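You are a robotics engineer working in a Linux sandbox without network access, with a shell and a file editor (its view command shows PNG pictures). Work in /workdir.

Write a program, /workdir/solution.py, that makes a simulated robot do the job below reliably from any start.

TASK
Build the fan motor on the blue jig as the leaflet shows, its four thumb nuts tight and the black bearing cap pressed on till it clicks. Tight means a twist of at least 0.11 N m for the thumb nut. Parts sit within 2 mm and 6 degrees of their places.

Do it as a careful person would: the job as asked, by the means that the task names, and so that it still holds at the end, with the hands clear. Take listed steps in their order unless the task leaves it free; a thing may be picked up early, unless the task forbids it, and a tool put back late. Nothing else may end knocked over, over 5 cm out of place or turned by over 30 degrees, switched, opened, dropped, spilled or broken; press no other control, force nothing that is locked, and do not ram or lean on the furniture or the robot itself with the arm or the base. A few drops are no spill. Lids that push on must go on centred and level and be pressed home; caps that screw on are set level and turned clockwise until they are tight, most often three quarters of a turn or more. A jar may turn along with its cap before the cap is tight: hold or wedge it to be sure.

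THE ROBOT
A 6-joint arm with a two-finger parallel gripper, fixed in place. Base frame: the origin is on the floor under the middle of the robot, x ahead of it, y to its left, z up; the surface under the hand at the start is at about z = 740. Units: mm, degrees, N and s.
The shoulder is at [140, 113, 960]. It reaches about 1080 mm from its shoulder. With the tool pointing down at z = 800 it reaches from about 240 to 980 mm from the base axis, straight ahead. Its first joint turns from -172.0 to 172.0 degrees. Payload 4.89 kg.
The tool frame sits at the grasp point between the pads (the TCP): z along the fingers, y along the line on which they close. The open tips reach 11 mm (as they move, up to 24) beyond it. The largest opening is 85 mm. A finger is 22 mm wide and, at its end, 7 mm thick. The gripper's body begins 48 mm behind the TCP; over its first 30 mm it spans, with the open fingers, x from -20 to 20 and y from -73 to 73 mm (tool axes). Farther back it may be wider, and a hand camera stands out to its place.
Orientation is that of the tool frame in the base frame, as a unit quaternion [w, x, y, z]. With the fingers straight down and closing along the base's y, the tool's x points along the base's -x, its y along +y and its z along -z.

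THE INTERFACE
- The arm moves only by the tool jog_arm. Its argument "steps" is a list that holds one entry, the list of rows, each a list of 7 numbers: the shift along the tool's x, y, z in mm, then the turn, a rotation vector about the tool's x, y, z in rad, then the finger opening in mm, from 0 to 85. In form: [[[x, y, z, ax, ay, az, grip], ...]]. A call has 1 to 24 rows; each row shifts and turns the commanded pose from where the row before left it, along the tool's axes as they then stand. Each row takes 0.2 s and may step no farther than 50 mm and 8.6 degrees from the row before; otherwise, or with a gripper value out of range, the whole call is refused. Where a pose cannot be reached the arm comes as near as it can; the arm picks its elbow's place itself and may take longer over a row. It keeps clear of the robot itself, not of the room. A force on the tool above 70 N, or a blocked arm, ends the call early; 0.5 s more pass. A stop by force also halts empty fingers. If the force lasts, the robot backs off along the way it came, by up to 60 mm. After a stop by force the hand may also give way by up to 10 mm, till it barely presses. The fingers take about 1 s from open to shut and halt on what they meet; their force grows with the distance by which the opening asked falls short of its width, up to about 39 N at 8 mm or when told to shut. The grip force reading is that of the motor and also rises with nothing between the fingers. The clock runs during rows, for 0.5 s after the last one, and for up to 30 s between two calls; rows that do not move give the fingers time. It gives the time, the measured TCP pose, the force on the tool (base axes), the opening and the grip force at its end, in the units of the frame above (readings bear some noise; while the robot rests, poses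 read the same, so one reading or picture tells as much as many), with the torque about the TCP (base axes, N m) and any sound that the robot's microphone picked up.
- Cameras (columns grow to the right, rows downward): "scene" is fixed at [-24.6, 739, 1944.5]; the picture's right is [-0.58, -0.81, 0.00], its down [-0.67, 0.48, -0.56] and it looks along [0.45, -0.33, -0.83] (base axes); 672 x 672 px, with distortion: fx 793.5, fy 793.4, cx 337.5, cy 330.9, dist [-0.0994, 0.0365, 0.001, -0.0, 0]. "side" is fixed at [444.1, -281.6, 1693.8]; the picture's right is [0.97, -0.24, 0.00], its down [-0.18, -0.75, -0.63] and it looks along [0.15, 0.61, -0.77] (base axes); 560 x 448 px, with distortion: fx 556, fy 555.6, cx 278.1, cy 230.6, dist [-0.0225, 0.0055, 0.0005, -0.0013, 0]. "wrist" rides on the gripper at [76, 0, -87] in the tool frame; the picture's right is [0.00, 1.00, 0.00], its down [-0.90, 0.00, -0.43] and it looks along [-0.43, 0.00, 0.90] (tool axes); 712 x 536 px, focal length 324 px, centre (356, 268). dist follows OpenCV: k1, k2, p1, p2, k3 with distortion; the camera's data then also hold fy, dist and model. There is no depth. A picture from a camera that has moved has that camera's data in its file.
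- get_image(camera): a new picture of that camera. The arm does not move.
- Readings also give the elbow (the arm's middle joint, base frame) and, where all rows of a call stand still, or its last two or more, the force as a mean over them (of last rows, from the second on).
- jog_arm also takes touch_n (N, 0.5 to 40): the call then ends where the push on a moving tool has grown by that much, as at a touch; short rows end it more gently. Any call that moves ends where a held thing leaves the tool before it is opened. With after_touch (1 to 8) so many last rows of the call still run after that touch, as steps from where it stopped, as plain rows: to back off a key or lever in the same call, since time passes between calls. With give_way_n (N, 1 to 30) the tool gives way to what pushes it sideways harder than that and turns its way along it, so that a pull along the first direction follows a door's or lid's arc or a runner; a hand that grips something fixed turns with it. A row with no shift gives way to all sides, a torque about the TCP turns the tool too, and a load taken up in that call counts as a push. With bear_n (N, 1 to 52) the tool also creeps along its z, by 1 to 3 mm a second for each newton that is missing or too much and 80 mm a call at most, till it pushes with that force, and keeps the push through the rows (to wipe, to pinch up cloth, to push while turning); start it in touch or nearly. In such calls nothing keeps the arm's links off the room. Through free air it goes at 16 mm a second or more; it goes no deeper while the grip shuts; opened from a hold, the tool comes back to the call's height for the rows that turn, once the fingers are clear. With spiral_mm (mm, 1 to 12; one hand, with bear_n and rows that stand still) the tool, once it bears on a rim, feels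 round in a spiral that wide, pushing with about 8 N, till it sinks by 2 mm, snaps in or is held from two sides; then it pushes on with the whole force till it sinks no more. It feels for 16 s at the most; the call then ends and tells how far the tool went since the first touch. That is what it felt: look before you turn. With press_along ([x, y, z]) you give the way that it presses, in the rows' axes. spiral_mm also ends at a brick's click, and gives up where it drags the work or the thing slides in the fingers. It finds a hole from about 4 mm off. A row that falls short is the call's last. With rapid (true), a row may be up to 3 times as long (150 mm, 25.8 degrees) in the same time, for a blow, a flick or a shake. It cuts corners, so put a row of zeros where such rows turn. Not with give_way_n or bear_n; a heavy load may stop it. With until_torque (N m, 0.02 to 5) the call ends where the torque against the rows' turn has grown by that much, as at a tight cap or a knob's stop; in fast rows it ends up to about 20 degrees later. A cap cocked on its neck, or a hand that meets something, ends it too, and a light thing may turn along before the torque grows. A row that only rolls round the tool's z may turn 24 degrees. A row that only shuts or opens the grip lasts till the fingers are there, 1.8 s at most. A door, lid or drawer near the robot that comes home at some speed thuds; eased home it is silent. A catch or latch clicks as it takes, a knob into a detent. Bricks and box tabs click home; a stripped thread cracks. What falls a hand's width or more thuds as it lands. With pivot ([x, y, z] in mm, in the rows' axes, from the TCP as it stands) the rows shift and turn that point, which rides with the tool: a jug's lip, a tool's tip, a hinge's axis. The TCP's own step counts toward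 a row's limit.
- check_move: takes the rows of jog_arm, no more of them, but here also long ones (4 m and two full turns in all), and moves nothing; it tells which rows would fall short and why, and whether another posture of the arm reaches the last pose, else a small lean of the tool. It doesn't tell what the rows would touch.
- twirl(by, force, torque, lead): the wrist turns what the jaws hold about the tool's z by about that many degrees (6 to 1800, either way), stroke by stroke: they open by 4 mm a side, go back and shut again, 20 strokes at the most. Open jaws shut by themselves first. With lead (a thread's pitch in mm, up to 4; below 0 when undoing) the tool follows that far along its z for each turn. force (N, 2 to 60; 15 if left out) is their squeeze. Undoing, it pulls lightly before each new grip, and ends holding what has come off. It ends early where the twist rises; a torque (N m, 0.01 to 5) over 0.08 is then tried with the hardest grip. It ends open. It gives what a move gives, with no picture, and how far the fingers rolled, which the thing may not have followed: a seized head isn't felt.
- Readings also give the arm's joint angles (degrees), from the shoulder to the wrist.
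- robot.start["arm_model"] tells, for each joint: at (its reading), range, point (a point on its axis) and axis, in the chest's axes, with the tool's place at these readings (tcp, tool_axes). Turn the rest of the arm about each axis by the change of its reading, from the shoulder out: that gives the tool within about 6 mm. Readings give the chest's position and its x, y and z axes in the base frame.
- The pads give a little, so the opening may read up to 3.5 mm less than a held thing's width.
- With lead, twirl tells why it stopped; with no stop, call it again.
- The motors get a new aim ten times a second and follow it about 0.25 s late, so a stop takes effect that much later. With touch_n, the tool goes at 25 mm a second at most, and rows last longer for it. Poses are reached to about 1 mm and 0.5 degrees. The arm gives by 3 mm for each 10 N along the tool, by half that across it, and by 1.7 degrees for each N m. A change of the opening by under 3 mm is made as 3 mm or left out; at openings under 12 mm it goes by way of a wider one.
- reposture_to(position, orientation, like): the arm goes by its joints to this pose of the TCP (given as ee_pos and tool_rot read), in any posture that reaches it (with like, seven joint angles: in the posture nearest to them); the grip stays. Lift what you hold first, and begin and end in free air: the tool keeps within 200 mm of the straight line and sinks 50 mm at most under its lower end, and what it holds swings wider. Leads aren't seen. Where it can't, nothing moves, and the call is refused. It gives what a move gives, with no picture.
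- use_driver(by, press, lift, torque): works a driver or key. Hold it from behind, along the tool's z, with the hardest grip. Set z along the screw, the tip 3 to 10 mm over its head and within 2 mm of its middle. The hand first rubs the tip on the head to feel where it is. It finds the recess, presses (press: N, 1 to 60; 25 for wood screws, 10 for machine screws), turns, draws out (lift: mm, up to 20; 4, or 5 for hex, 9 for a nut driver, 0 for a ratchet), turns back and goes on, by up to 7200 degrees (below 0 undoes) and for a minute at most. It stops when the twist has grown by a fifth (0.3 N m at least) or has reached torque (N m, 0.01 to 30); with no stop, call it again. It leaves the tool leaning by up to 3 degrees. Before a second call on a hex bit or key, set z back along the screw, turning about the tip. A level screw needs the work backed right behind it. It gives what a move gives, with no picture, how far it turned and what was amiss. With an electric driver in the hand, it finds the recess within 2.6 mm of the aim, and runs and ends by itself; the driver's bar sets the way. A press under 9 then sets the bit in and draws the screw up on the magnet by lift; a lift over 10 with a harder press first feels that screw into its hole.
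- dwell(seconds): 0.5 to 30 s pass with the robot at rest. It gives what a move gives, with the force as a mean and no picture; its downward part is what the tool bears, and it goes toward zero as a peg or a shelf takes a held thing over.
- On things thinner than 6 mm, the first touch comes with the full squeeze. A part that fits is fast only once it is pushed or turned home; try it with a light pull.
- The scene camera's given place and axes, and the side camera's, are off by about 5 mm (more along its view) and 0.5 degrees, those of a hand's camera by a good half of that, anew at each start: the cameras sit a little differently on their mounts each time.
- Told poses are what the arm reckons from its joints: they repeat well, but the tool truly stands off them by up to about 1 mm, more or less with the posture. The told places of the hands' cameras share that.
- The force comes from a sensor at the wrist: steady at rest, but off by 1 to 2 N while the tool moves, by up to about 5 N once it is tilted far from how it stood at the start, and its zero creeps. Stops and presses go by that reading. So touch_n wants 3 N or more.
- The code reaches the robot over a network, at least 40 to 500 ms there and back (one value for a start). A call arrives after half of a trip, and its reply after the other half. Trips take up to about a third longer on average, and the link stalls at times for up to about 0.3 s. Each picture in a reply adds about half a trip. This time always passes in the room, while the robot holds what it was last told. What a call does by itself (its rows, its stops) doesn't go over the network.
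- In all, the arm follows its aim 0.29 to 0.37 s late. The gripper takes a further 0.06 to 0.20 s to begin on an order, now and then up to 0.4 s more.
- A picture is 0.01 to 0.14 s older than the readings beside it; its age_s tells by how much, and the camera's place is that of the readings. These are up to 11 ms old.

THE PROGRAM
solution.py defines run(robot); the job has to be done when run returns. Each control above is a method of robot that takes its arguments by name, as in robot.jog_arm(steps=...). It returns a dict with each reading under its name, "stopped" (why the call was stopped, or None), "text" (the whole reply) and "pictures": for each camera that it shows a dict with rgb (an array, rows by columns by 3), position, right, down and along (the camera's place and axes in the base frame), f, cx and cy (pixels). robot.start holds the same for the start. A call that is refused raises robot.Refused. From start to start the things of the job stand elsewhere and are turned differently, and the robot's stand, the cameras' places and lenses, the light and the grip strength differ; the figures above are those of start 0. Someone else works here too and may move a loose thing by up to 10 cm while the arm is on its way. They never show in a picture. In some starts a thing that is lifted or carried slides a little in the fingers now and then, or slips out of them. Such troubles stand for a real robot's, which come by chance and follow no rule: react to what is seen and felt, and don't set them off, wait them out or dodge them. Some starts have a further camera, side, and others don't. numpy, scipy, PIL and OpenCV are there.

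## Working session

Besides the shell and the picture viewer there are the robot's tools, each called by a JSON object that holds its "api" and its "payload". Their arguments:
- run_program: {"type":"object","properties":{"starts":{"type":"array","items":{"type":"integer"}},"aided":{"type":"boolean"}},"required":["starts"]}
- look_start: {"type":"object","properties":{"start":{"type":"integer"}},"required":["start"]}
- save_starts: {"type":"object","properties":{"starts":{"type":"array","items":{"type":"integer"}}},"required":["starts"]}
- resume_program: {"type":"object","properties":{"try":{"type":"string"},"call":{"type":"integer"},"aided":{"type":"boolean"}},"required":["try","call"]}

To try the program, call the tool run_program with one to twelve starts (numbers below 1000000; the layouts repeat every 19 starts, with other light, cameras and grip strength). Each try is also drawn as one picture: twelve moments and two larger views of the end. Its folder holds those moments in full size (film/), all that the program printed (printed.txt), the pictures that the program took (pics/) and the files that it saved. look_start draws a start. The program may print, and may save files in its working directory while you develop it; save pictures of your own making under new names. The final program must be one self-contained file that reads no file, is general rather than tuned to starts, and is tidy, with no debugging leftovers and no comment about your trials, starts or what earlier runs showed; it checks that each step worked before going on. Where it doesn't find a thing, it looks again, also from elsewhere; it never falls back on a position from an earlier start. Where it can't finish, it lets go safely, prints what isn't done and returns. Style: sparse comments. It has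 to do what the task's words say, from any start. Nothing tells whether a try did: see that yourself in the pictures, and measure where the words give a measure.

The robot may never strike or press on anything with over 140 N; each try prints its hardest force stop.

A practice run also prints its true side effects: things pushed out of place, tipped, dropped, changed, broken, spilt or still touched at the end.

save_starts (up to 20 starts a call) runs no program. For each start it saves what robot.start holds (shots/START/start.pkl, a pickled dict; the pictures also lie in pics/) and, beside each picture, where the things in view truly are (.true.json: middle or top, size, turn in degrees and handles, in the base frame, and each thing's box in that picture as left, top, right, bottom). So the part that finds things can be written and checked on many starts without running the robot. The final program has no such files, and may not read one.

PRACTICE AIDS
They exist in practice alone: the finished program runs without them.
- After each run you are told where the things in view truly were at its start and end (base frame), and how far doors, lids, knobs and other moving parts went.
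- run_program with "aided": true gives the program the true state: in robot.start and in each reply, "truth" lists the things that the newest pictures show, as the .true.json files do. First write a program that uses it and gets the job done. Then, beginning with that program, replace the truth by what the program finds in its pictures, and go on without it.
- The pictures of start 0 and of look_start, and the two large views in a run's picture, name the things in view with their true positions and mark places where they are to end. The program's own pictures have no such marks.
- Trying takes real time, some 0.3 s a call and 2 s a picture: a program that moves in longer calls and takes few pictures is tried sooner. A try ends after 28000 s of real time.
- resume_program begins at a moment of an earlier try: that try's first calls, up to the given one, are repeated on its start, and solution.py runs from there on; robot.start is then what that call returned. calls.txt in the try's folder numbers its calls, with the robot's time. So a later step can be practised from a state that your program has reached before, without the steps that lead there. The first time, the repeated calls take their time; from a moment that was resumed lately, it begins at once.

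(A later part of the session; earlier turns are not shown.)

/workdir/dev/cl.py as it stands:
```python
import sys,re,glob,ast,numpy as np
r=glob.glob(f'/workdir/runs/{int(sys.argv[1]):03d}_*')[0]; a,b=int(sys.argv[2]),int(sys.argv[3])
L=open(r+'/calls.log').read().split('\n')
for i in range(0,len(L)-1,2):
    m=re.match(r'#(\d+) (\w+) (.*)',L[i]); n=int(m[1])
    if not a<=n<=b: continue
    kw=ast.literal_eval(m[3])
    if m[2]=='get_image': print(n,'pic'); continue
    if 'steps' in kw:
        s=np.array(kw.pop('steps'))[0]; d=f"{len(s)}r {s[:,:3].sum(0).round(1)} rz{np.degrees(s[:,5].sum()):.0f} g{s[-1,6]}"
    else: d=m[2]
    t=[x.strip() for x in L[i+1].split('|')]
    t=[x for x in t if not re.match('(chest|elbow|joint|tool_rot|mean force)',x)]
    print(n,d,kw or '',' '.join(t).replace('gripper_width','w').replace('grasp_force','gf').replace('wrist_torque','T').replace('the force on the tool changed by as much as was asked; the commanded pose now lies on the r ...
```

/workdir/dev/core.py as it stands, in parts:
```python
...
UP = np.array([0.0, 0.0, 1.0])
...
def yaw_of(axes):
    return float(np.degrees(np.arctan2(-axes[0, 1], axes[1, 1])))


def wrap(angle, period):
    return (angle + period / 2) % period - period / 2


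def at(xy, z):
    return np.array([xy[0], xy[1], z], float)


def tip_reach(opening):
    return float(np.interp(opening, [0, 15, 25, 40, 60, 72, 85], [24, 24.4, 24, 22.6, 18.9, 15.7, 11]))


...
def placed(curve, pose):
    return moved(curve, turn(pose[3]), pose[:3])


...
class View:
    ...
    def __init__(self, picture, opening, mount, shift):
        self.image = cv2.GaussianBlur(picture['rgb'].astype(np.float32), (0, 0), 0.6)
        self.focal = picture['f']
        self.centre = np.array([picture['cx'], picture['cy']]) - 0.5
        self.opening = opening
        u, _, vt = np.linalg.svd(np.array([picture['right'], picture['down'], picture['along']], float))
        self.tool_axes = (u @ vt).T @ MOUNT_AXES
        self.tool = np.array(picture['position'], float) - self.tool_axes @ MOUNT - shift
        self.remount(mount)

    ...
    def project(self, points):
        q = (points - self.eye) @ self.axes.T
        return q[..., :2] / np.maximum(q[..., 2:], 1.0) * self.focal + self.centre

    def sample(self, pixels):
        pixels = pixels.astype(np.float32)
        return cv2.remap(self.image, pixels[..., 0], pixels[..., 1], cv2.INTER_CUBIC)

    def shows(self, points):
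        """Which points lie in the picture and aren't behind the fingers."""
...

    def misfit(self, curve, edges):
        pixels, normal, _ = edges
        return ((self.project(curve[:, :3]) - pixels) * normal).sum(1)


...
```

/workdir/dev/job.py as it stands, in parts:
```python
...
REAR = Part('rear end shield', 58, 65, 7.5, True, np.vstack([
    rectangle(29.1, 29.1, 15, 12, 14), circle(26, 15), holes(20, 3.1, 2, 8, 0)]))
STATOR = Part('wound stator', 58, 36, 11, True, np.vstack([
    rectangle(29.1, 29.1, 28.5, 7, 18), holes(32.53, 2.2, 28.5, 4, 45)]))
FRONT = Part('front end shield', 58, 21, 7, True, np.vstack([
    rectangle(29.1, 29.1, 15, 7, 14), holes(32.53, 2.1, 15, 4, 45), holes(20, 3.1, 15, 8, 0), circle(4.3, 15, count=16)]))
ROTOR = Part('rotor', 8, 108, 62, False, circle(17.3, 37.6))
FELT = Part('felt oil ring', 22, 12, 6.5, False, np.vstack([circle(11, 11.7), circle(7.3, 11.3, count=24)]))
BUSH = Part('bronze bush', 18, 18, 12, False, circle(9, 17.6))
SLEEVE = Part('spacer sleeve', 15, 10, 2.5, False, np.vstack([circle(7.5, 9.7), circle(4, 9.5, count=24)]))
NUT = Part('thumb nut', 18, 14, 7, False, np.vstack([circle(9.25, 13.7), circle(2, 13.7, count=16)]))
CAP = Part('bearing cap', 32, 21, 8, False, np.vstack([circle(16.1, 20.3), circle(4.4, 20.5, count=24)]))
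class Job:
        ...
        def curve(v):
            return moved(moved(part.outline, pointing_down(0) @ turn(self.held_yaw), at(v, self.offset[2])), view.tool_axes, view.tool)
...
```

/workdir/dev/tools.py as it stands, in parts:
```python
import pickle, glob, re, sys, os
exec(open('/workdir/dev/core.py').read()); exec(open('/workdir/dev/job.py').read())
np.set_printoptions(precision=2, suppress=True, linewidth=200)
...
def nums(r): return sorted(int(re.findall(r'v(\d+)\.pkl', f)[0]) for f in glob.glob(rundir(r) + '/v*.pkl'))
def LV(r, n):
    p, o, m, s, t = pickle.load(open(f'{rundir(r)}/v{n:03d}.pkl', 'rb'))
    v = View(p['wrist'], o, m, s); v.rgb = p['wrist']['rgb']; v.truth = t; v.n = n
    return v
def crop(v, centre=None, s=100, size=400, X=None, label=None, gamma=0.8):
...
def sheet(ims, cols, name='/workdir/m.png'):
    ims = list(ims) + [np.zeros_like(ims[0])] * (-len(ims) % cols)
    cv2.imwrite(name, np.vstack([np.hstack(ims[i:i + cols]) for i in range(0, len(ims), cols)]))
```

{"api": "run_program", "payload": {"starts": [0], "aided": true}}

```text
start 0: the program ran to its end; ended at 224 s after 120 calls; force stops 0; side effects: mo stator is still touched; picture: runs/009_start0/film.png
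truly, at the start (base frame, mm): motor jig middle [670.0, 365.0, 752.0], turned -90.0 degrees; rear end shield middle [568.0, 571.0, 776.0], turned -95.0 degrees; wound stator middle [676.0, 561.0, 762.0], turned -95.0 degrees; rotor middle [706.0, 120.0, 798.0], turned -90.0 degrees; spacer sleeve middle [706.0, 182.0, 749.0], turned -90.0 degrees; front end shield middle [685.0, 656.0, 754.0], turned -95.0 degrees; felt oil ring middle [558.0, 693.0, 750.0], turned -95.0 degrees; bronze bush middle [640.0, 182.0, 753.0], turned -90.0 degrees; felt oil ring middle [597.0, 641.0, 750.0], turned -95.0 degrees; bronze bush middle [640.0, 120.0, 753.0], turned -90.0 degrees; bearing cap middle [706.0, 58.0, 754.0], turned -90.0 degrees; thumb nut middle [574.0, 182.0, 751.0], turned -90.0 degrees; thumb nut middle [574.0, 120.0, 751.0], turned -90.0 degrees; thumb nut middle [574.0, 58.0, 751.0], turned -90.0 degrees; thumb nut middle [640.0, 58.0, 751.0], turned -90.0 degrees; rotor tray middle [640.0, 120.0, 751.0], turned -90.0 degrees
truly, at the end (base frame, mm): motor jig middle [670.0, 365.0, 752.0], turned -90.0 degrees; rear end shield middle [670.0, 365.0, 790.0], turned -90.0 degrees; wound stator middle [670.0, 365.0, 829.0], turned -90.0 degrees; rotor middle [706.0, 120.0, 798.0], turned -90.0 degrees; spacer sleeve middle [706.0, 182.0, 749.0], turned -90.0 degrees; front end shield middle [685.0, 656.0, 754.0], turned -95.0 degrees; felt oil ring middle [558.0, 693.0, 750.0], turned -95.0 degrees; bronze bush middle [640.0, 182.0, 753.0], turned -90.0 degrees; felt oil ring middle [670.0, 365.0, 767.0], turned -102.0 degrees; bronze bush middle [600.0, 122.0, 753.0], turned -89.0 degrees; bearing cap middle [706.0, 58.0, 754.0], turned -90.0 degrees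; thumb nut middle [574.0, 182.0, 751.0], turned -90.0 degrees; thumb nut middle [574.0, 120.0, 751.0], turned -90.0 degrees; thumb nut middle [574.0, 58.0, 751.0], turned -90.0 degrees; thumb nut middle [640.0, 58.0, 751.0], turned -90.0 degrees; rotor tray middle [640.0, 120.0, 751.0], turned -90.0 degrees
1 -4.4] [0.02, 0.06, 0.0]
    spiral [ 1.2   1.31 20.41] [-1.  -0.7 -1.6] [0.05, -0.05, -0.01] 157.4 stopped in row 3: it sank and bears again, or is held from two sides; the commanded pose is now the measured one stopped in row 3: it sank and bears again, or is held from two sides; the commanded pose is now the measured one
   up [ 0.4 -0.3 -3.9]
0 1 0 [ 0.1   1.31 -0.19] | [ 0.1   1.01 52.81] [ 0.5 -0.5 -4.6] [0.04, 0.08, 0.01]
    spiral [-0.8  -1.09 20.51] [ 1.5  2.1 -2.6] [-0.08, 0.07, 0.05] 170.3 stopped in row 3: it sank and bears again, or is held from two sides; the commanded pose is now the measured one stopped in row 3: it sank and bears again, or is held from two sides; the commanded pose is now the measured one
   up [ 1.2  0.1 -4. ]
0 -1 0 [ 0.2  -0.69  0.21] | [ 0.1  -0.59 53.11] [ 0.3  0.2 -2.2] [0.07, 0.03, 0.03]
    spiral [ 0.5  -0.59 20.41] [ 0.1 -0.2 -1.8] [-0.01, 0.06, 0.02] 182.3 stopped in row 3: it sank and bears again, or is held from two sides; the commanded pose is now the measured one stopped in row 3: it sank and bears again, or is held from two sides; the commanded pose is now the measured one
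   up [ 0.3 -0.6 -4.1]
0 0 1 [-0.    0.41 -0.69] | [ 0.8  -0.19 53.21] [-0.1 -0.2 -3.9] [0.06, 0.06, -0.02]
    spiral [ 0.2   0.01 20.31] [-0.1 -0.5 -1.2] [0.03, 0.17, 0.04] 193.9 stopped in row 3: it sank and bears again, or is held from two sides; the commanded pose is now the measured one stopped in row 3: it sank and bears again, or is held from two sides; the commanded pose is now the measured one
   up [ 0.8  0.3 -4.6]
0 0 -1 [ 0.4   0.41 -0.59] | [ 0.7   0.21 53.41] [ 0.4  0.1 -2.9] [0.05, 0.12, 0.01]
    spiral [ 0.6  -0.09 20.51] [ 0.6 -0.5 -1.5] [0.03, 0.07, 0.02] 204.3 stopped in row 3: it sank and bears again, or is held from two sides; the commanded pose is now the measured one stopped in row 3: it sank and bears again, or is held from two sides; the commanded pose is now the measured one
   up [ 0.7  0.6 -4.3]
1.2 1.2 0.5 [ 1.5   1.31 -0.29] | [ 1.7   1.21 53.41] [-0.2 -0.4 -2.3] [-0.03, 0.07, -0.01]
    spiral [ 0.2   0.51 20.31] [ 0.2 -0.2 -1.3] [-0.05, 0.09, 0.0] 215.5 stopped in row 3: it sank and bears again, or is held from two sides; the commanded pose is now the measured one stopped in row 3: it sank and bears again, or is held from two sides; the commanded pose is now the measured one
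   up [ 0.3 -0.3 -4.4]
0 0 0 [ 0.1   0.11 -0.69] | [-0.    0.21 34.91] [ 0.9 -0.2 -3. ] [0.01, 0.13, 0.02]
   up [ 0.5  0.1 -3.7]
```

```bash
cd /workdir && cut -c1-220 runs/009_start0/printed.txt
```

```text
--- step 0 call 0 t 0.0
jig [669.71 364.8  757.55   0.04] mount [-3.46  0.55  6.54] [0.11 0.08 0.16] share 0.92 shift [-0.61  0.17 -0.17]
--- step 1 call 15 t 25.8
rear end shield above [568.5  570.81 743.85  -5.41] 0.97
  near [568.82 570.78 743.85  -5.39] 0.89
  both [568.4  570.86 745.17  -5.39] 0.95
  gripped 57.9 38.1 [ 0.6  0.3 -0.1] offset [-0.11  0.   27.69] seen [-0.99  0.01 27.69] -0.53 0.4
  in hand [ 0.18 -0.01] 0.4 57.9
  in hand [ 0.29 -0.12] 0.35 57.9
  before trim [-0.    0.5   0.06]
  at entry [-0.2   0.4  -0.04] 0.0
  lowered [ 0.2  -0.1   0.26] [-0.3 -1.3  4.4] [0.06, 0.04, 0.0] 
--- step 2 call 32 t 57.5
felt oil ring above [597.12 640.73 743.85  -5.  ] 0.99
  near [597.06 640.28 743.85  -5.  ] 0.97
  both [597.01 640.41 743.97  -5.  ] 0.95
  gripped 20.4 1.3 [0.8 0.  0.4] offset [-0.08  0.   31.54] seen [-0.34  0.15 31.54] 0.0 0.67
  in hand [-0.04  0.15] 0.55 20.4
  in hand [-0.1  -0.62] 0.36 20.4
  motor [ 0.36 -0.51  0.    0.83] 0.66
  before trim [ 0.01 -0.19  0.21]
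  at entry [ 0.01 -0.19  0.21] -0.01
  lowered [ 0.11 -0.09 -0.99] [-0.4  0.   2.1] [0.0, 0.06, 0.0] 
--- step 3 call 48 t 84.1
bronze bush above [639.56 119.95 743.85   0.  ] 1.0
  near [639.63 119.99 743.85   0.  ] 0.92
  both [639.55 119.95 743.98   0.  ] 0.95
  gripped 0.0 31.2 [ 0.7 -0.1  0.1] offset [-0.12  0.   36.54] seen [-0.12 -0.34 36.54] 0.0 0.0
  in hand [0. 0.] 0.0 0.0
  in hand [0. 0.] 0.0 0.0
  motor [ 0.09 -0.3   0.    0.03] 0.95
  before trim [-0.39 -0.2   0.11]
  at entry [-0.39 -0.2   0.11] 0.03
  lowered [-0.39  0.1  -1.19] [-0.5 -0.5  2.5] [0.02, 0.05, 0.0] 
--- step 4 call 64 t 109.4
wound stator above [675.88 560.68 743.85  -5.34] 1.0
  near [675.66 560.87 743.85  -5.39] 0.94
  both [675.88 560.82 743.36  -5.37] 0.96
  gripped 57.9 38.1 [1.2 0.  0.3] offset [-0.36  0.   30.65] seen [-0.17 -0.02 30.65] 0.11 0.63
  in hand [0.16 0.06] 0.66 57.9
  in hand [-1.35 -2.29] 0.22 57.9
  motor [ 0.15 -0.31  0.    0.01] 0.98
0 0 0 [-0.4   0.01 -0.29] | [-0.2   0.41 34.61] [ 0.4  0.1 -3.6] [-0.01, 0.07, 0.0]
   up [ 0.  -0.4 -4.6]
1 0 0 [ 0.8   0.01 -0.69] | [ 1.2   0.31 53.31] [ 0.2 -0.5 -2.2] [0.07, 0.03, 0.01]
    spiral [ 0.4  -0.29 20.41] [ 0.2  0.1 -2.2] [-0.07, 0.03, 0.02] 141.1 stopped in row 3: it sank and bears again, or is held from two sides; the commanded pose is now the measured one stopped in row 3: it sank and bea
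   up [ 0.8  0.  -4.3]
-1 0 0 [-0.4   0.01 -0.49] | [-0.8  -0.39 53.31] [ 0.4 -0.1 -4.4] [0.02, 0.06, 0.0]
    spiral [ 1.2   1.31 20.41] [-1.  -0.7 -1.6] [0.05, -0.05, -0.01] 157.4 stopped in row 3: it sank and bears again, or is held from two sides; the commanded pose is now the measured one stopped in row 3: it sank and be
   up [ 0.4 -0.3 -3.9]
0 1 0 [ 0.1   1.31 -0.19] | [ 0.1   1.01 52.81] [ 0.5 -0.5 -4.6] [0.04, 0.08, 0.01]
    spiral [-0.8  -1.09 20.51] [ 1.5  2.1 -2.6] [-0.08, 0.07, 0.05] 170.3 stopped in row 3: it sank and bears again, or is held from two sides; the commanded pose is now the measured one stopped in row 3: it sank and bea
   up [ 1.2  0.1 -4. ]
0 -1 0 [ 0.2  -0.69  0.21] | [ 0.1  -0.59 53.11] [ 0.3  0.2 -2.2] [0.07, 0.03, 0.03]
    spiral [ 0.5  -0.59 20.41] [ 0.1 -0.2 -1.8] [-0.01, 0.06, 0.02] 182.3 stopped in row 3: it sank and bears again, or is held from two sides; the commanded pose is now the measured one stopped in row 3: it sank and bea
   up [ 0.3 -0.6 -4.1]
0 0 1 [-0.    0.41 -0.69] | [ 0.8  -0.19 53.21] [-0.1 -0.2 -3.9] [0.06, 0.06, -0.02]
    spiral [ 0.2   0.01 20.31] [-0.1 -0.5 -1.2] [0.03, 0.17, 0.04] 193.9 stopped in row 3: it sank and bears again, or is held from two sides; the commanded pose is now the measured one stopped in row 3: it sank and bear
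   up [ 0.8  0.3 -4.6]
0 0 -1 [ 0.4   0.41 -0.59] | [ 0.7   0.21 53.41] [ 0.4  0.1 -2.9] [0.05, 0.12, 0.01]
    spiral [ 0.6  -0.09 20.51] [ 0.6 -0.5 -1.5] [0.03, 0.07, 0.02] 204.3 stopped in row 3: it sank and bears again, or is held from two sides; the commanded pose is now the measured one stopped in row 3: it sank and bear
   up [ 0.7  0.6 -4.3]
1.2 1.2 0.5 [ 1.5   1.31 -0.29] | [ 1.7   1.21 53.41] [-0.2 -0.4 -2.3] [-0.03, 0.07, -0.01]
    spiral [ 0.2   0.51 20.31] [ 0.2 -0.2 -1.3] [-0.05, 0.09, 0.0] 215.5 stopped in row 3: it sank and bears again, or is held from two sides; the commanded pose is now the measured one stopped in row 3: it sank and bear
   up [ 0.3 -0.3 -4.4]
0 0 0 [ 0.1   0.11 -0.69] | [-0.    0.21 34.91] [ 0.9 -0.2 -3. ] [0.01, 0.13, 0.02]
   up [ 0.5  0.1 -3.7]
```

```bash
cd /workdir && cat > t5.py <<'E'
exec(open('dev/tools.py').read())
print(nums(9))
ns=[n for n in nums(9) if 50<=n<=84]
sheet([crop(LV(9,n),s=130,size=390) for n in ns],4)
E
python3 t5.py; python3 dev/cl.py 9 48 82
```

```text
[3, 6, 9, 12, 15, 17, 19, 22, 24, 26, 30, 34, 36, 39, 41, 43, 46, 50, 52, 55, 57, 59, 62, 66, 68, 71, 73, 75, 79, 84, 89, 94, 100, 106, 111, 116, 120]
48 6r [  -0.     0.  -112.4] rz0 g28.0  t: 84.1 ee_pos: [669.7,364.1,902.6] force: [0.3,0.0,-0.4] T: [-0.01,0.05,-0.02] w: 27.6 gf: 0.0
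49 6r [ -29.2 -244.4    0. ] rz0 g28.0  t: 86.3 ee_pos: [701.2,119.8,902.9] force: [0.2,-0.3,-0.4] T: [0.02,0.03,0.0] w: 27.6 gf: 0.1
50 pic
51 5r [6.170e+01 1.000e-01 1.088e+02] rz0 g32.0  t: 89.0 ee_pos: [639.1,120.5,793.4] force: [0.3,0.0,0.2] T: [0.01,0.03,0.02] w: 31.5 gf: 0.0
52 pic
53 1r [-0.2 -0.2 13.5] rz0 g32.0 {'touch_n': 6} t: 91.3 ee_pos: [639.4,120.5,780.3] force: [0.7,-0.4,0.1] T: [0.03,0.1,0.01] w: 31.5 gf: 0.0
54 2r [0. 0. 0.] rz0 g0.0  t: 93.5 ee_pos: [639.6,120.4,780.1] force: [0.7,-0.1,0.1] T: [-0.02,0.11,0.01] w: 0.0 gf: 31.2
55 pic
56 4r [  0.   0. -25.] rz0 g0.0  t: 96.0 ee_pos: [639.2,120.7,804.7] force: [0.9,0.0,-0.5] T: [0.0,0.13,-0.01] w: 0.0 gf: 31.7
57 pic
58 11r [-102.1  244.7  -97.4] rz0 g0.0  t: 99.9 ee_pos: [740.0,365.6,901.3] force: [0.0,-0.7,-0.4] T: [0.09,0.0,0.02] w: 0.0 gf: 31.2
59 pic
60 7r [70.4 -0.2 89.9] rz0 g0.0  t: 103.0 ee_pos: [669.3,364.3,812.2] force: [0.6,0.3,0.6] T: [-0.05,0.07,0.02] w: 0.0 gf: 31.4
61 1r [ 0.  0. 17.] rz0 g0.0 {'touch_n': 12} t: 104.7 ee_pos: [669.3,364.6,795.9] force: [-0.5,-0.5,2.5] T: [0.02,0.05,0.0] w: 0.0 gf: 28.5
62 pic
63 2r [0. 0. 0.] rz0 g24.0  t: 107.2 ee_pos: [669.5,364.5,795.0] force: [0.1,0.1,0.7] T: [-0.04,0.01,0.01] w: 24.0 gf: 0.0
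64 6r [  -0.    -0.  -107.4] rz0 g24.0  t: 109.4 ee_pos: [669.6,364.2,902.6] force: [0.2,-0.1,-0.3] T: [0.02,0.03,0.0] w: 24.0 gf: 0.1
65 5r [-67.9 196.5   0. ] rz0 g24.0  t: 111.6 ee_pos: [737.2,560.8,902.2] force: [0.0,-0.6,-0.1] T: [0.07,-0.02,-0.01] w: 24.0 gf: 0.1
66 pic
67 5r [61.3 -1.6 90.5] rz6 g72.0  t: 114.2 ee_pos: [675.9,560.7,811.8] force: [0.2,0.5,0.4] T: [-0.08,0.01,0.02] w: 72.3 gf: 0.1
68 pic
69 1r [-0.  -0.  37.7] rz0 g72.0 {'touch_n': 6} t: 117.4 ee_pos: [675.8,560.7,773.8] force: [0.5,-0.1,0.2] T: [0.0,0.07,0.02] w: 72.3 gf: 0.1
70 2r [0. 0. 0.] rz0 g0.0  t: 119.5 ee_pos: [675.8,560.7,774.2] force: [1.2,0.0,0.3] T: [0.01,0.15,0.02] w: 57.9 gf: 38.1
71 pic
72 4r [  0.   0. -25.] rz0 g0.0  t: 122.0 ee_pos: [676.3,561.5,799.2] force: [0.8,0.7,-4.1] T: [-0.1,0.11,0.0] w: 57.9 gf: 38.1
73 pic
74 9r [ -74.3 -192.4 -103.4] rz-7 g0.0  t: 125.5 ee_pos: [740.1,364.3,903.0] force: [0.5,-0.3,-4.3] T: [0.02,0.08,0.01] w: 57.9 gf: 38.1
75 pic
76 4r [70.4  0.1 54.6] rz0 g0.0  t: 128.1 ee_pos: [669.1,364.5,847.9] force: [0.4,0.1,-3.4] T: [-0.03,0.05,0.02] w: 57.9 gf: 38.7
77 1r [-0.   0.  24.9] rz0 g0.0 {'touch_n': 5} t: 130.1 ee_pos: [669.3,364.9,822.8] force: [0.4,0.1,-3.6] T: [-0.01,0.07,0.0] w: 57.9 gf: 38.8
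78 3r [  0.  -0. -25.] rz0 g0.0  t: 131.8 ee_pos: [669.1,365.2,848.1] force: [0.0,-0.4,-4.6] T: [0.03,-0.01,-0.01] w: 57.9 gf: 38.2
79 pic
80 2r [-1.1 -0.  -0. ] rz0 g0.0  t: 133.8 ee_pos: [670.3,364.5,847.5] force: [-0.3,-0.3,-4.3] T: [0.04,0.0,-0.01] w: 57.9 gf: 37.8
81 1r [ 0.  0. 25.] rz0 g0.0 {'touch_n': 5} t: 135.4 ee_pos: [670.7,364.8,841.5] force: [0.2,-0.5,-2.2] T: [0.07,0.03,0.01] w: 57.9 gf: 38.2 stopped in row 1: TOUCH
82 3r [0. 0. 0.] rz0 g0.0 {'bear_n': 8, 'spiral_mm': 2.5} t: 141.1 ee_pos: [669.9,364.2,808.6] force: [0.2,0.1,-2.2] T: [-0.07,0.03,0.02] w: 57.9 gf: 38.7 the tool went since the first touch: [-0.7,-0.6,-32.9] stopped in row 3: it sank and bears again,or is held from two sides; the commanded pose is now the measured one
```

View /workdir/m.png

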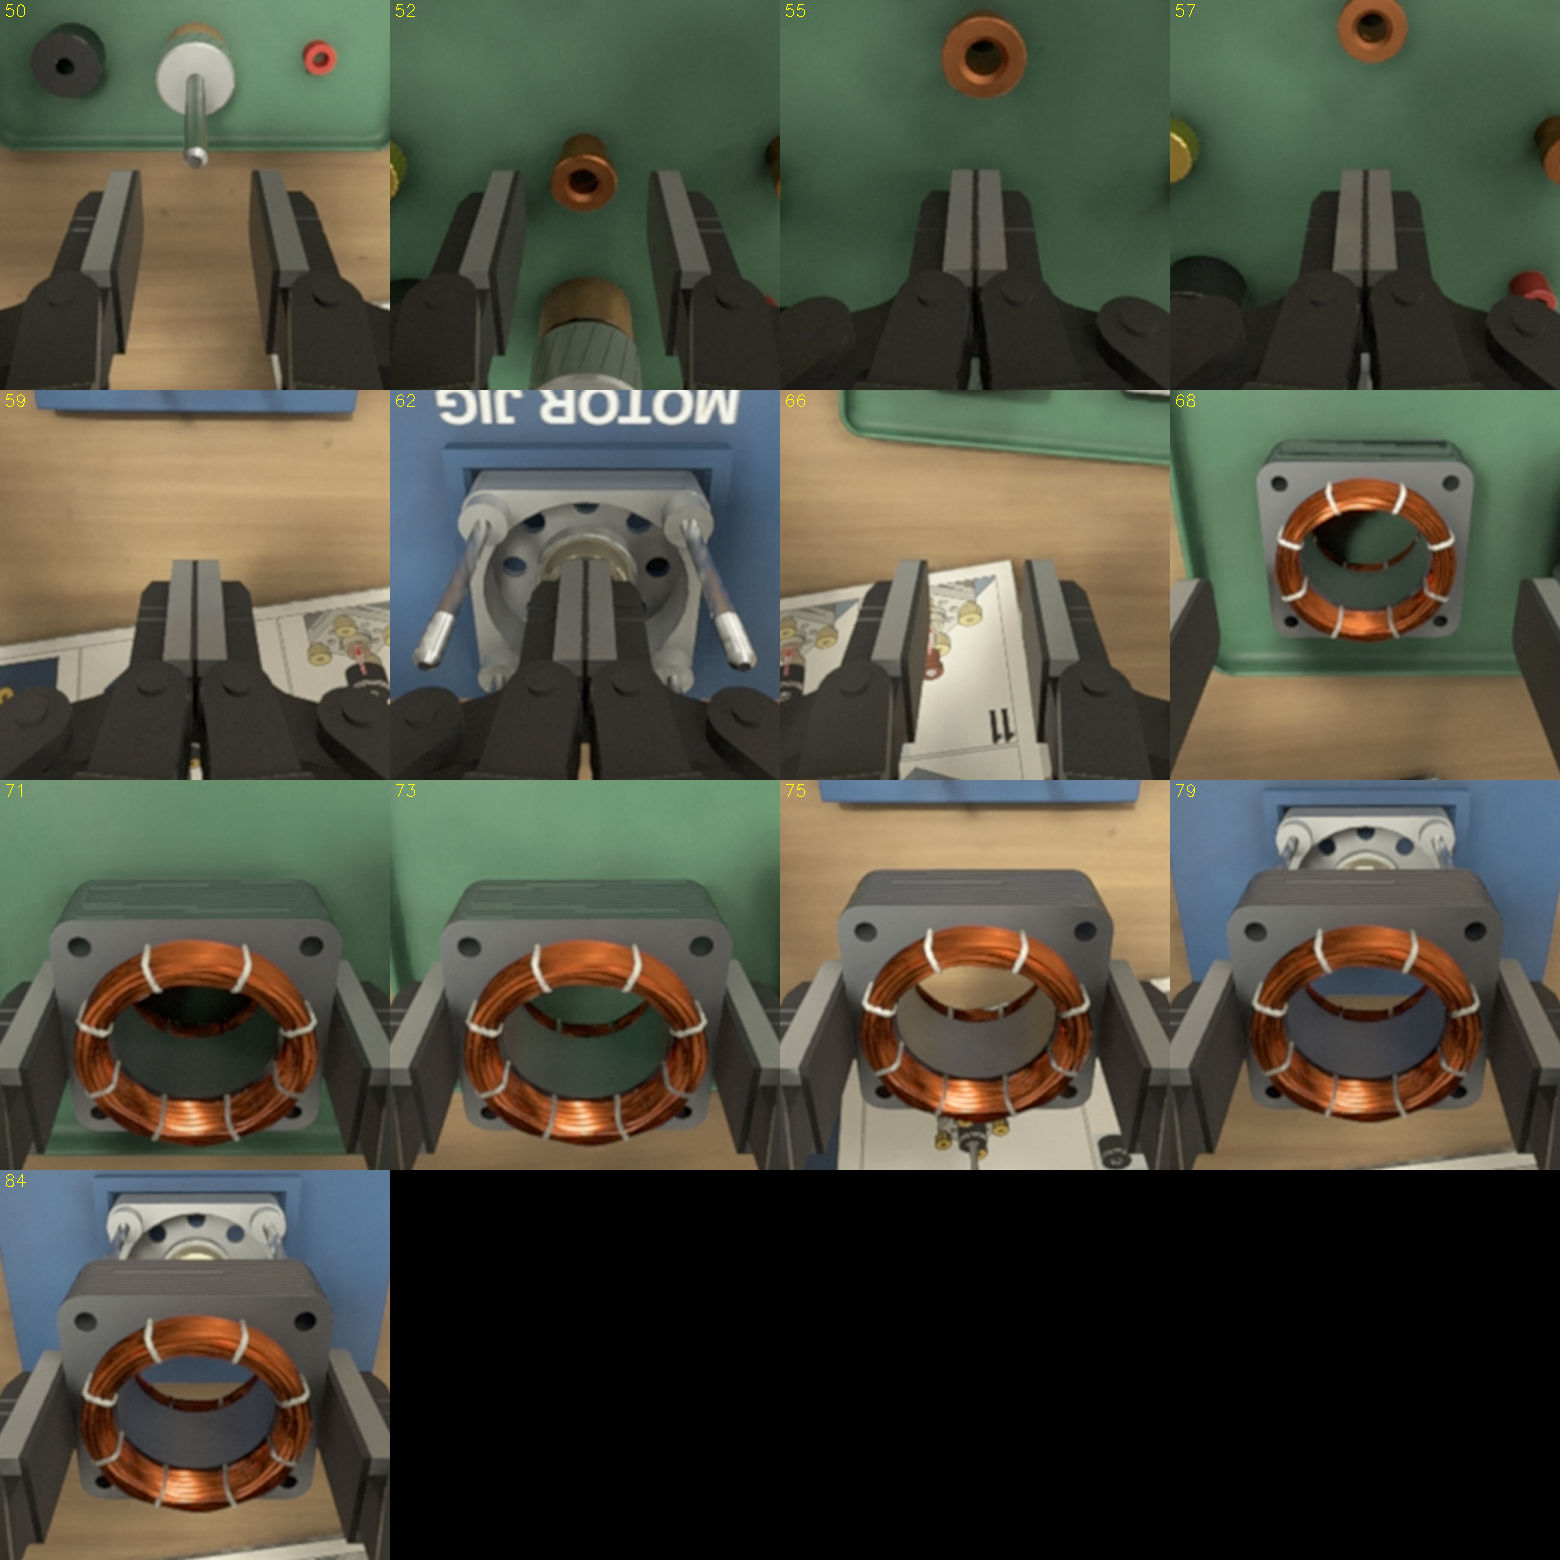

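```bash
cd /workdir && python3 - <<'E'
s=open('dev/core.py').read()
s=s.replace("""        self.focal = picture['f']
""","""        dx, dy = (cv2.Sobel(self.image, cv2.CV_32F, *order, scale=0.125) for order in ((1, 0), (0, 1)))
        self.grain = np.dstack([(dx * dx - dy * dy).sum(2), 2 * (dx * dy).sum(2)])
        self.grain /= (dx * dx + dy * dy).sum(2, keepdims=True) + 60
        self.focal = picture['f']
""")
s=s.replace("""    def sample(self, pixels):
        pixels = pixels.astype(np.float32)
        return cv2.remap(self.image, pixels[..., 0], pixels[..., 1], cv2.INTER_CUBIC)
""","""    def sample(self, pixels, image=None):
        pixels = pixels.astype(np.float32)
        return cv2.remap(self.image if image is None else image, pixels[..., 0], pixels[..., 1], cv2.INTER_CUBIC)
""")
s=s.replace("""    def misfit(self, curve, edges):""","""    def match(self, curve, shifts):
        \"\"\"For each shift of a curve, how well the picture's edges run along it: 0 by chance, 1 at best.\"\"\"
        points = curve[:, :3] + np.reshape(shifts, (-1, 1, 3))
        pixels = self.project(points)
        along = (self.project(points + 0.1 * curve[:, 3:]) - pixels) @ [1, 1j]
        across = -(along / (np.abs(along) + 1e-9)) ** 2
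        grain = self.sample(pixels, self.grain)
        seen = self.shows(points)
        agreement = (grain[..., 0] * across.real + grain[..., 1] * across.imag) * seen
        return agreement.sum(1) / np.maximum(seen.sum(1), len(curve) / 2)

    def misfit(self, curve, edges):""")
open('dev/core.py','w').write(s)
E
cat > t6.py <<'E'
exec(open('dev/tools.py').read())
P={p.name:p for p in (REAR,STATOR,FRONT,ROTOR,FELT,BUSH,SLEEVE,NUT,CAP)}
ims=[]
for r in (6,7,9):
  for n in nums(r):
    v=LV(r,n)
    if not v.truth: continue
    for t in v.truth:
        if t['name'] in P:
            p=P[t['name']]; c=np.array(t['centre'])
            if np.linalg.norm(c[:2]-v.tool[:2])<3 and v.opening<p.width+3 and v.opening>p.width-5 and t['foot_top_z'][0]>748 and abs(v.tool[2]-tip_reach(v.opening)-p.hold-t['foot_top_z'][0])<25:
                z0=v.tool[2]-tip_reach(p.width)-p.hold
                s=np.arange(-8,30,0.25)
                pose=np.array([*v.tool[:2],z0,wrap(t['yaw']*0+yaw_of(v.tool_axes),90)])
                m=v.match(placed(p.outline,pose),-s[:,None]*UP)
                i=m.argmax(); far=np.abs(s-s[i])>3
                print(r,n,p.name,'true slide %.1f'%(z0-t['foot_top_z'][0]),'tilt',t['tilt'],'found',s[i],'score %.2f second %.2f'%(m[i],m[far].max()))
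E
python3 t6.py
```

```text
6 23 rear end shield true slide -0.1 tilt 1 found -0.25 score 0.42 second 0.17
6 59 bronze bush true slide 0.2 tilt 0 found 1.5 score 0.67 second 0.36
6 74 wound stator true slide -0.1 tilt 0 found 0.5 score 0.63 second 0.19
6 94 rotor true slide 18.8 tilt 0 found 22.0 score 0.80 second 0.56
7 22 rear end shield true slide 1.7 tilt 0 found -0.75 score 0.36 second 0.11
7 24 rear end shield true slide 1.9 tilt 0 found -0.5 score 0.30 second 0.12
7 27 rear end shield true slide 1.3 tilt 0 found -0.75 score 0.41 second 0.15
7 38 felt oil ring true slide 0.9 tilt 1 found -1.25 score 0.39 second 0.26
7 40 felt oil ring true slide 1.3 tilt 1 found -1.25 score 0.41 second 0.31
7 44 felt oil ring true slide -0.8 tilt 0 found -0.75 score 0.43 second 0.28
7 55 bronze bush true slide 1.2 tilt 1 found 0.25 score 0.37 second 0.25
7 57 bronze bush true slide 0.7 tilt 1 found 1.5 score 0.49 second 0.31
7 60 felt oil ring true slide 6.6 tilt 0 found 2.25 score 0.35 second 0.29
7 60 bronze bush true slide 0.9 tilt 1 found 19.5 score 0.33 second 0.31
7 71 wound stator true slide 1.6 tilt 0 found 0.75 score 0.30 second 0.15
7 73 wound stator true slide 0.3 tilt 0 found 0.5 score 0.31 second 0.15
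7 77 wound stator true slide 1.2 tilt 0 found 0.75 score 0.26 second 0.14
7 88 rotor true slide 0.4 tilt 0 found -0.25 score 0.69 second 0.63
7 90 rotor true slide 0.4 tilt 0 found 0.0 score 0.58 second 0.58
7 105 spacer sleeve true slide -0.4 tilt 2 found -1.5 score 0.26 second 0.23
7 107 spacer sleeve true slide -0.1 tilt 2 found -1.75 score 0.32 second 0.32
7 114 spacer sleeve true slide -2.5 tilt 1 found -3.5 score 0.32 second 0.28
7 125 front end shield true slide 0.8 tilt 0 found -1.25 score 0.44 second 0.07
7 127 front end shield true slide 5.9 tilt 1 found 4.25 score 0.29 second 0.15
7 133 front end shield true slide 3.1 tilt 2 found -0.25 score 0.25 second 0.09
7 144 thumb nut true slide 1.0 tilt 0 found 1.25 score 0.30 second 0.17
7 146 thumb nut true slide 1.1 tilt 1 found 1.0 score 0.45 second 0.33
7 149 thumb nut true slide 0.9 tilt 0 found 0.75 score 0.32 second 0.23
9 24 rear end shield true slide 0.9 tilt 0 found -0.5 score 0.52 second 0.12
9 26 rear end shield true slide 1.1 tilt 0 found -0.25 score 0.40 second 0.11
9 30 rear end shield true slide 0.6 tilt 0 found -0.5 score 0.64 second 0.16
9 41 felt oil ring true slide 0.2 tilt 2 found 0.75 score 0.54 second 0.27
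9 43 felt oil ring true slide 3.2 tilt 3 found 6.25 score 0.50 second 0.34
9 46 felt oil ring true slide -0.4 tilt 0 found -0.25 score 0.55 second 0.28
9 73 wound stator true slide -0.1 tilt 0 found 0.5 score 0.58 second 0.14
9 75 wound stator true slide 6.7 tilt 0 found 6.5 score 0.68 second 0.16
9 79 wound stator true slide 6.7 tilt 0 found 6.5 score 0.60 second 0.16
9 84 wound stator true slide 6.8 tilt 0 found 6.5 score 0.59 second 0.16
9 89 wound stator true slide 6.9 tilt 0 found 6.5 score 0.61 second 0.16
9 94 wound stator true slide 6.9 tilt 1 found 6.5 score 0.53 second 0.17
9 100 wound stator true slide 6.8 tilt 0 found 6.5 score 0.60 second 0.16
9 106 wound stator true slide 6.3 tilt 0 found 6.25 score 0.57 second 0.19
9 111 wound stator true slide 6.4 tilt 0 found 6.5 score 0.56 second 0.17
9 116 wound stator true slide 6.7 tilt 0 found 6.5 score 0.58 second 0.17
9 120 wound stator true slide 6.6 tilt 0 found 6.5 score 0.58 second 0.17
```

```bash
cd /workdir && cat > t7.py <<'E'
exec(open('dev/tools.py').read())
ims=[]
for r,n,p in ((9,39,FELT),(9,41,FELT),(9,43,FELT),(9,46,FELT),(7,55,BUSH),(7,57,BUSH),(6,59,BUSH),(7,60,BUSH),(7,105,SLEEVE),(7,107,SLEEVE),(7,144,NUT),(7,146,NUT),(7,88,ROTOR),(6,94,ROTOR),(7,125,FRONT),(9,26,REAR)):
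    v=LV(r,n)
    z0=v.tool[2]-tip_reach(p.width)-p.hold
    pose=np.array([*v.tool[:2],z0,yaw_of(v.tool_axes)])
    ims.append(crop(v,centre=at(pose,z0+p.outline[:,2].max()-4),s=50 if p.width<30 and p is not ROTOR else 120,size=380,X=placed(p.outline,pose)[::2],label=f'{r} {n}'))
sheet(ims,4)
E
python3 t7.py
```

```text
(no output)
```

View /workdir/m.png

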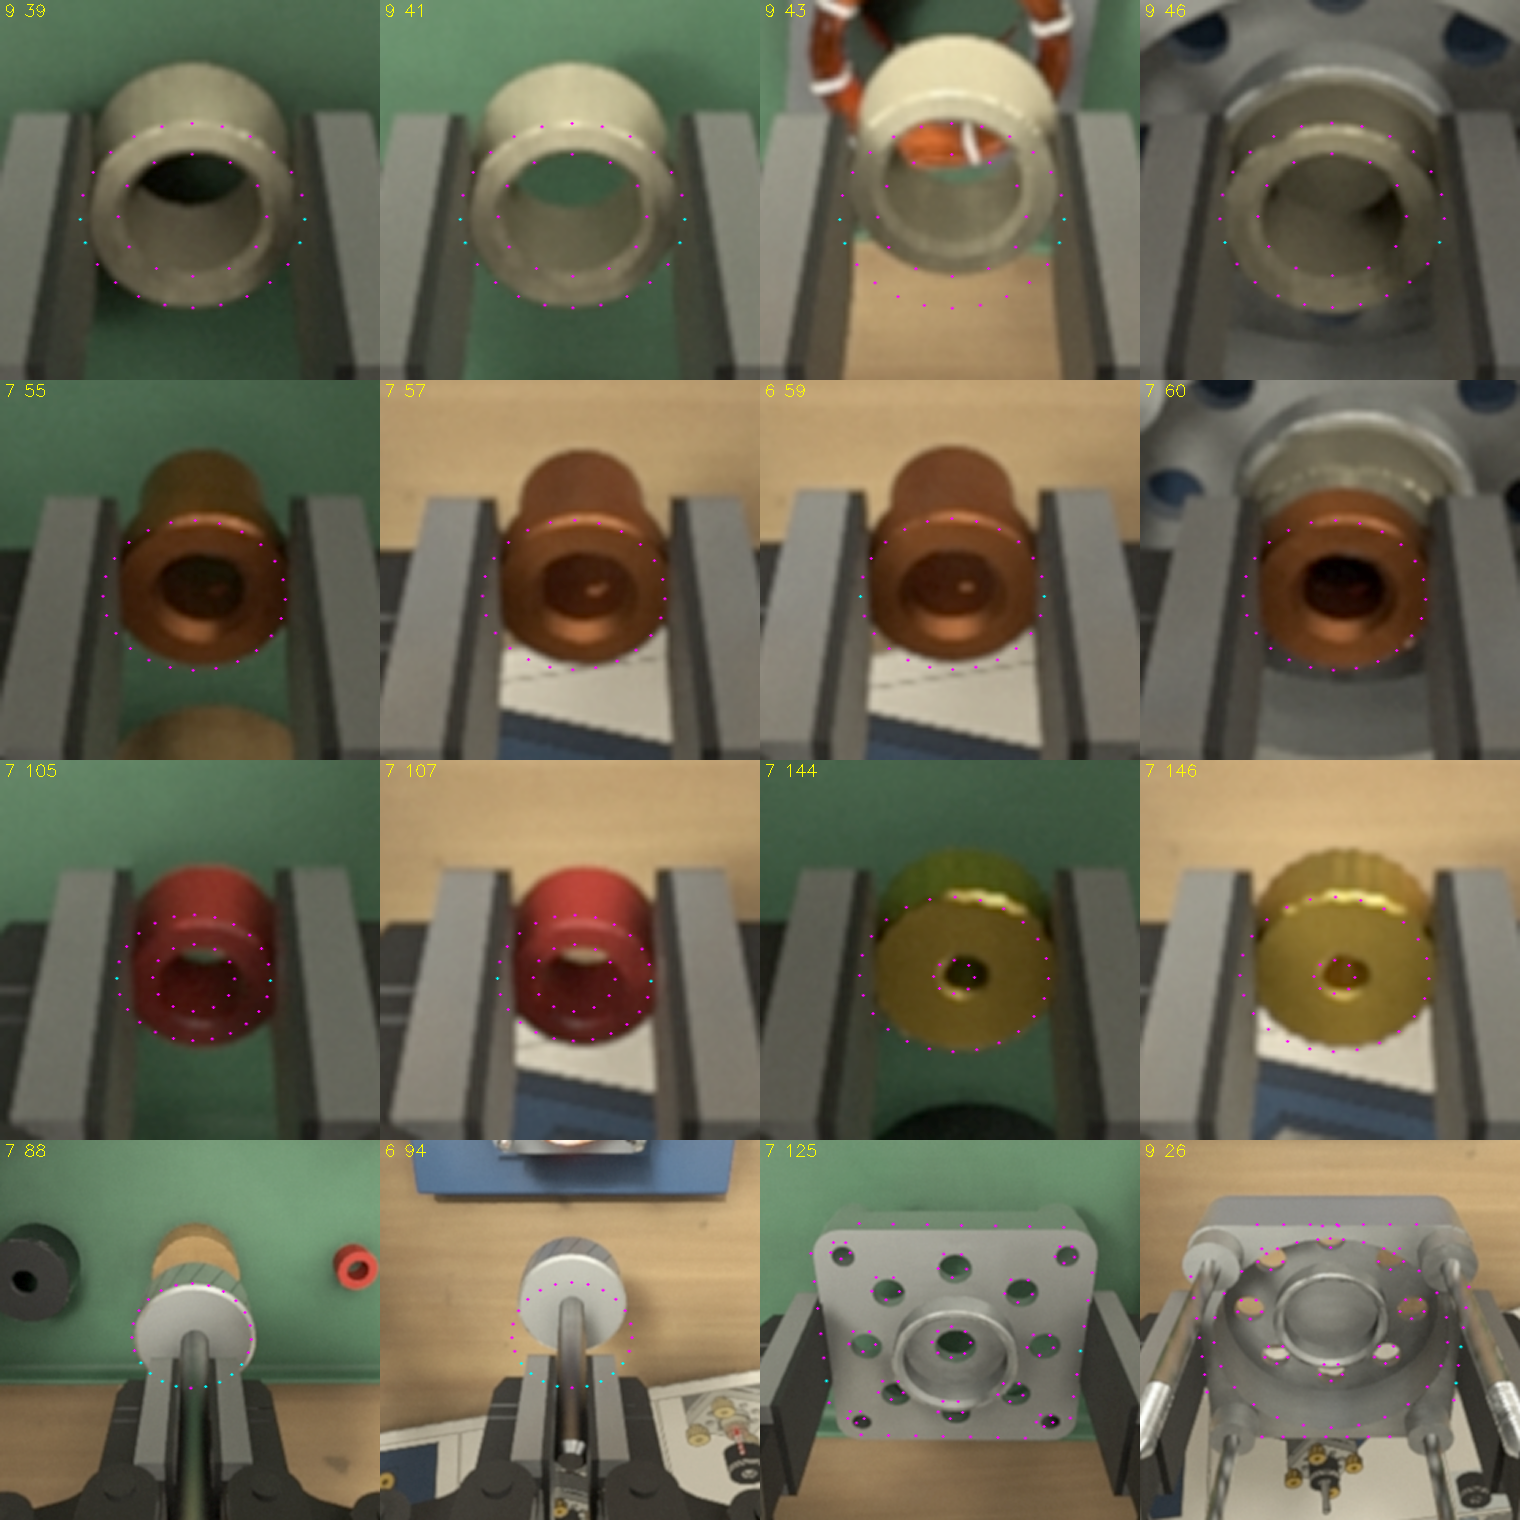

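```bash
cd /workdir && python3 dev/cl.py 9 36 47; grep -h "stopped" runs/*/calls.log | sed 's/.*stopped/stopped/' | cut -c1-150 | sed 's/row [0-9]*/row N/' | sort | uniq -c
```

```text
36 pic
37 1r [-0.  -0.1 13.6] rz0 g36.0 {'touch_n': 6} t: 66.7 ee_pos: [597.2,640.9,775.1] force: [0.7,0.0,0.1] T: [-0.01,0.11,0.01] w: 36.0 gf: 0.0
38 2r [0. 0. 0.] rz0 g20.0  t: 68.5 ee_pos: [597.2,640.9,775.2] force: [0.8,0.0,0.4] T: [-0.01,0.12,0.01] w: 20.4 gf: 1.3
39 pic
40 4r [  0.   0. -25.] rz0 g20.0  t: 71.0 ee_pos: [597.1,640.8,799.7] force: [0.3,-0.1,-0.1] T: [-0.01,0.05,-0.02] w: 20.4 gf: 2.4
41 pic
42 12r [-142.5 -275.9 -103.1] rz0 g20.0  t: 73.6 ee_pos: [636.1,564.0,902.6] force: [0.3,0.1,-0.1] T: [-0.04,0.04,-0.01] w: 20.4 gf: 1.3 stopped in row 6: the held thing left the tool; the commanded pose is now the measured one
43 pic
44 14r [ -32.1 -200.   101.4] rz0 g20.0  t: 78.1 ee_pos: [670.0,364.1,801.3] force: [0.5,-0.2,0.1] T: [0.01,0.07,0.01] w: 20.4 gf: 1.5
45 1r [ 0.  0. 11.] rz0 g20.0 {'touch_n': 12} t: 79.6 ee_pos: [670.1,364.2,791.1] force: [-0.4,0.0,2.1] T: [0.0,0.06,0.0] w: 20.7 gf: 1.9
46 pic
47 2r [0. 0. 0.] rz0 g28.0  t: 81.8 ee_pos: [670.3,363.9,790.5] force: [0.6,0.8,1.7] T: [-0.1,0.06,0.01] w: 27.3 gf: 0.1
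      7 stopped in row N: it sank and bears again, or is held from two sides; the commanded pose is now the measured one
     27 stopped in row N: the force on the tool changed by as much as was asked; the commanded pose now lies on the row's line, as far along as the tool got
      2 stopped in row N: the held thing left the tool; the commanded pose is now the measured one
      1 stopped: the grip shut on nothing
```

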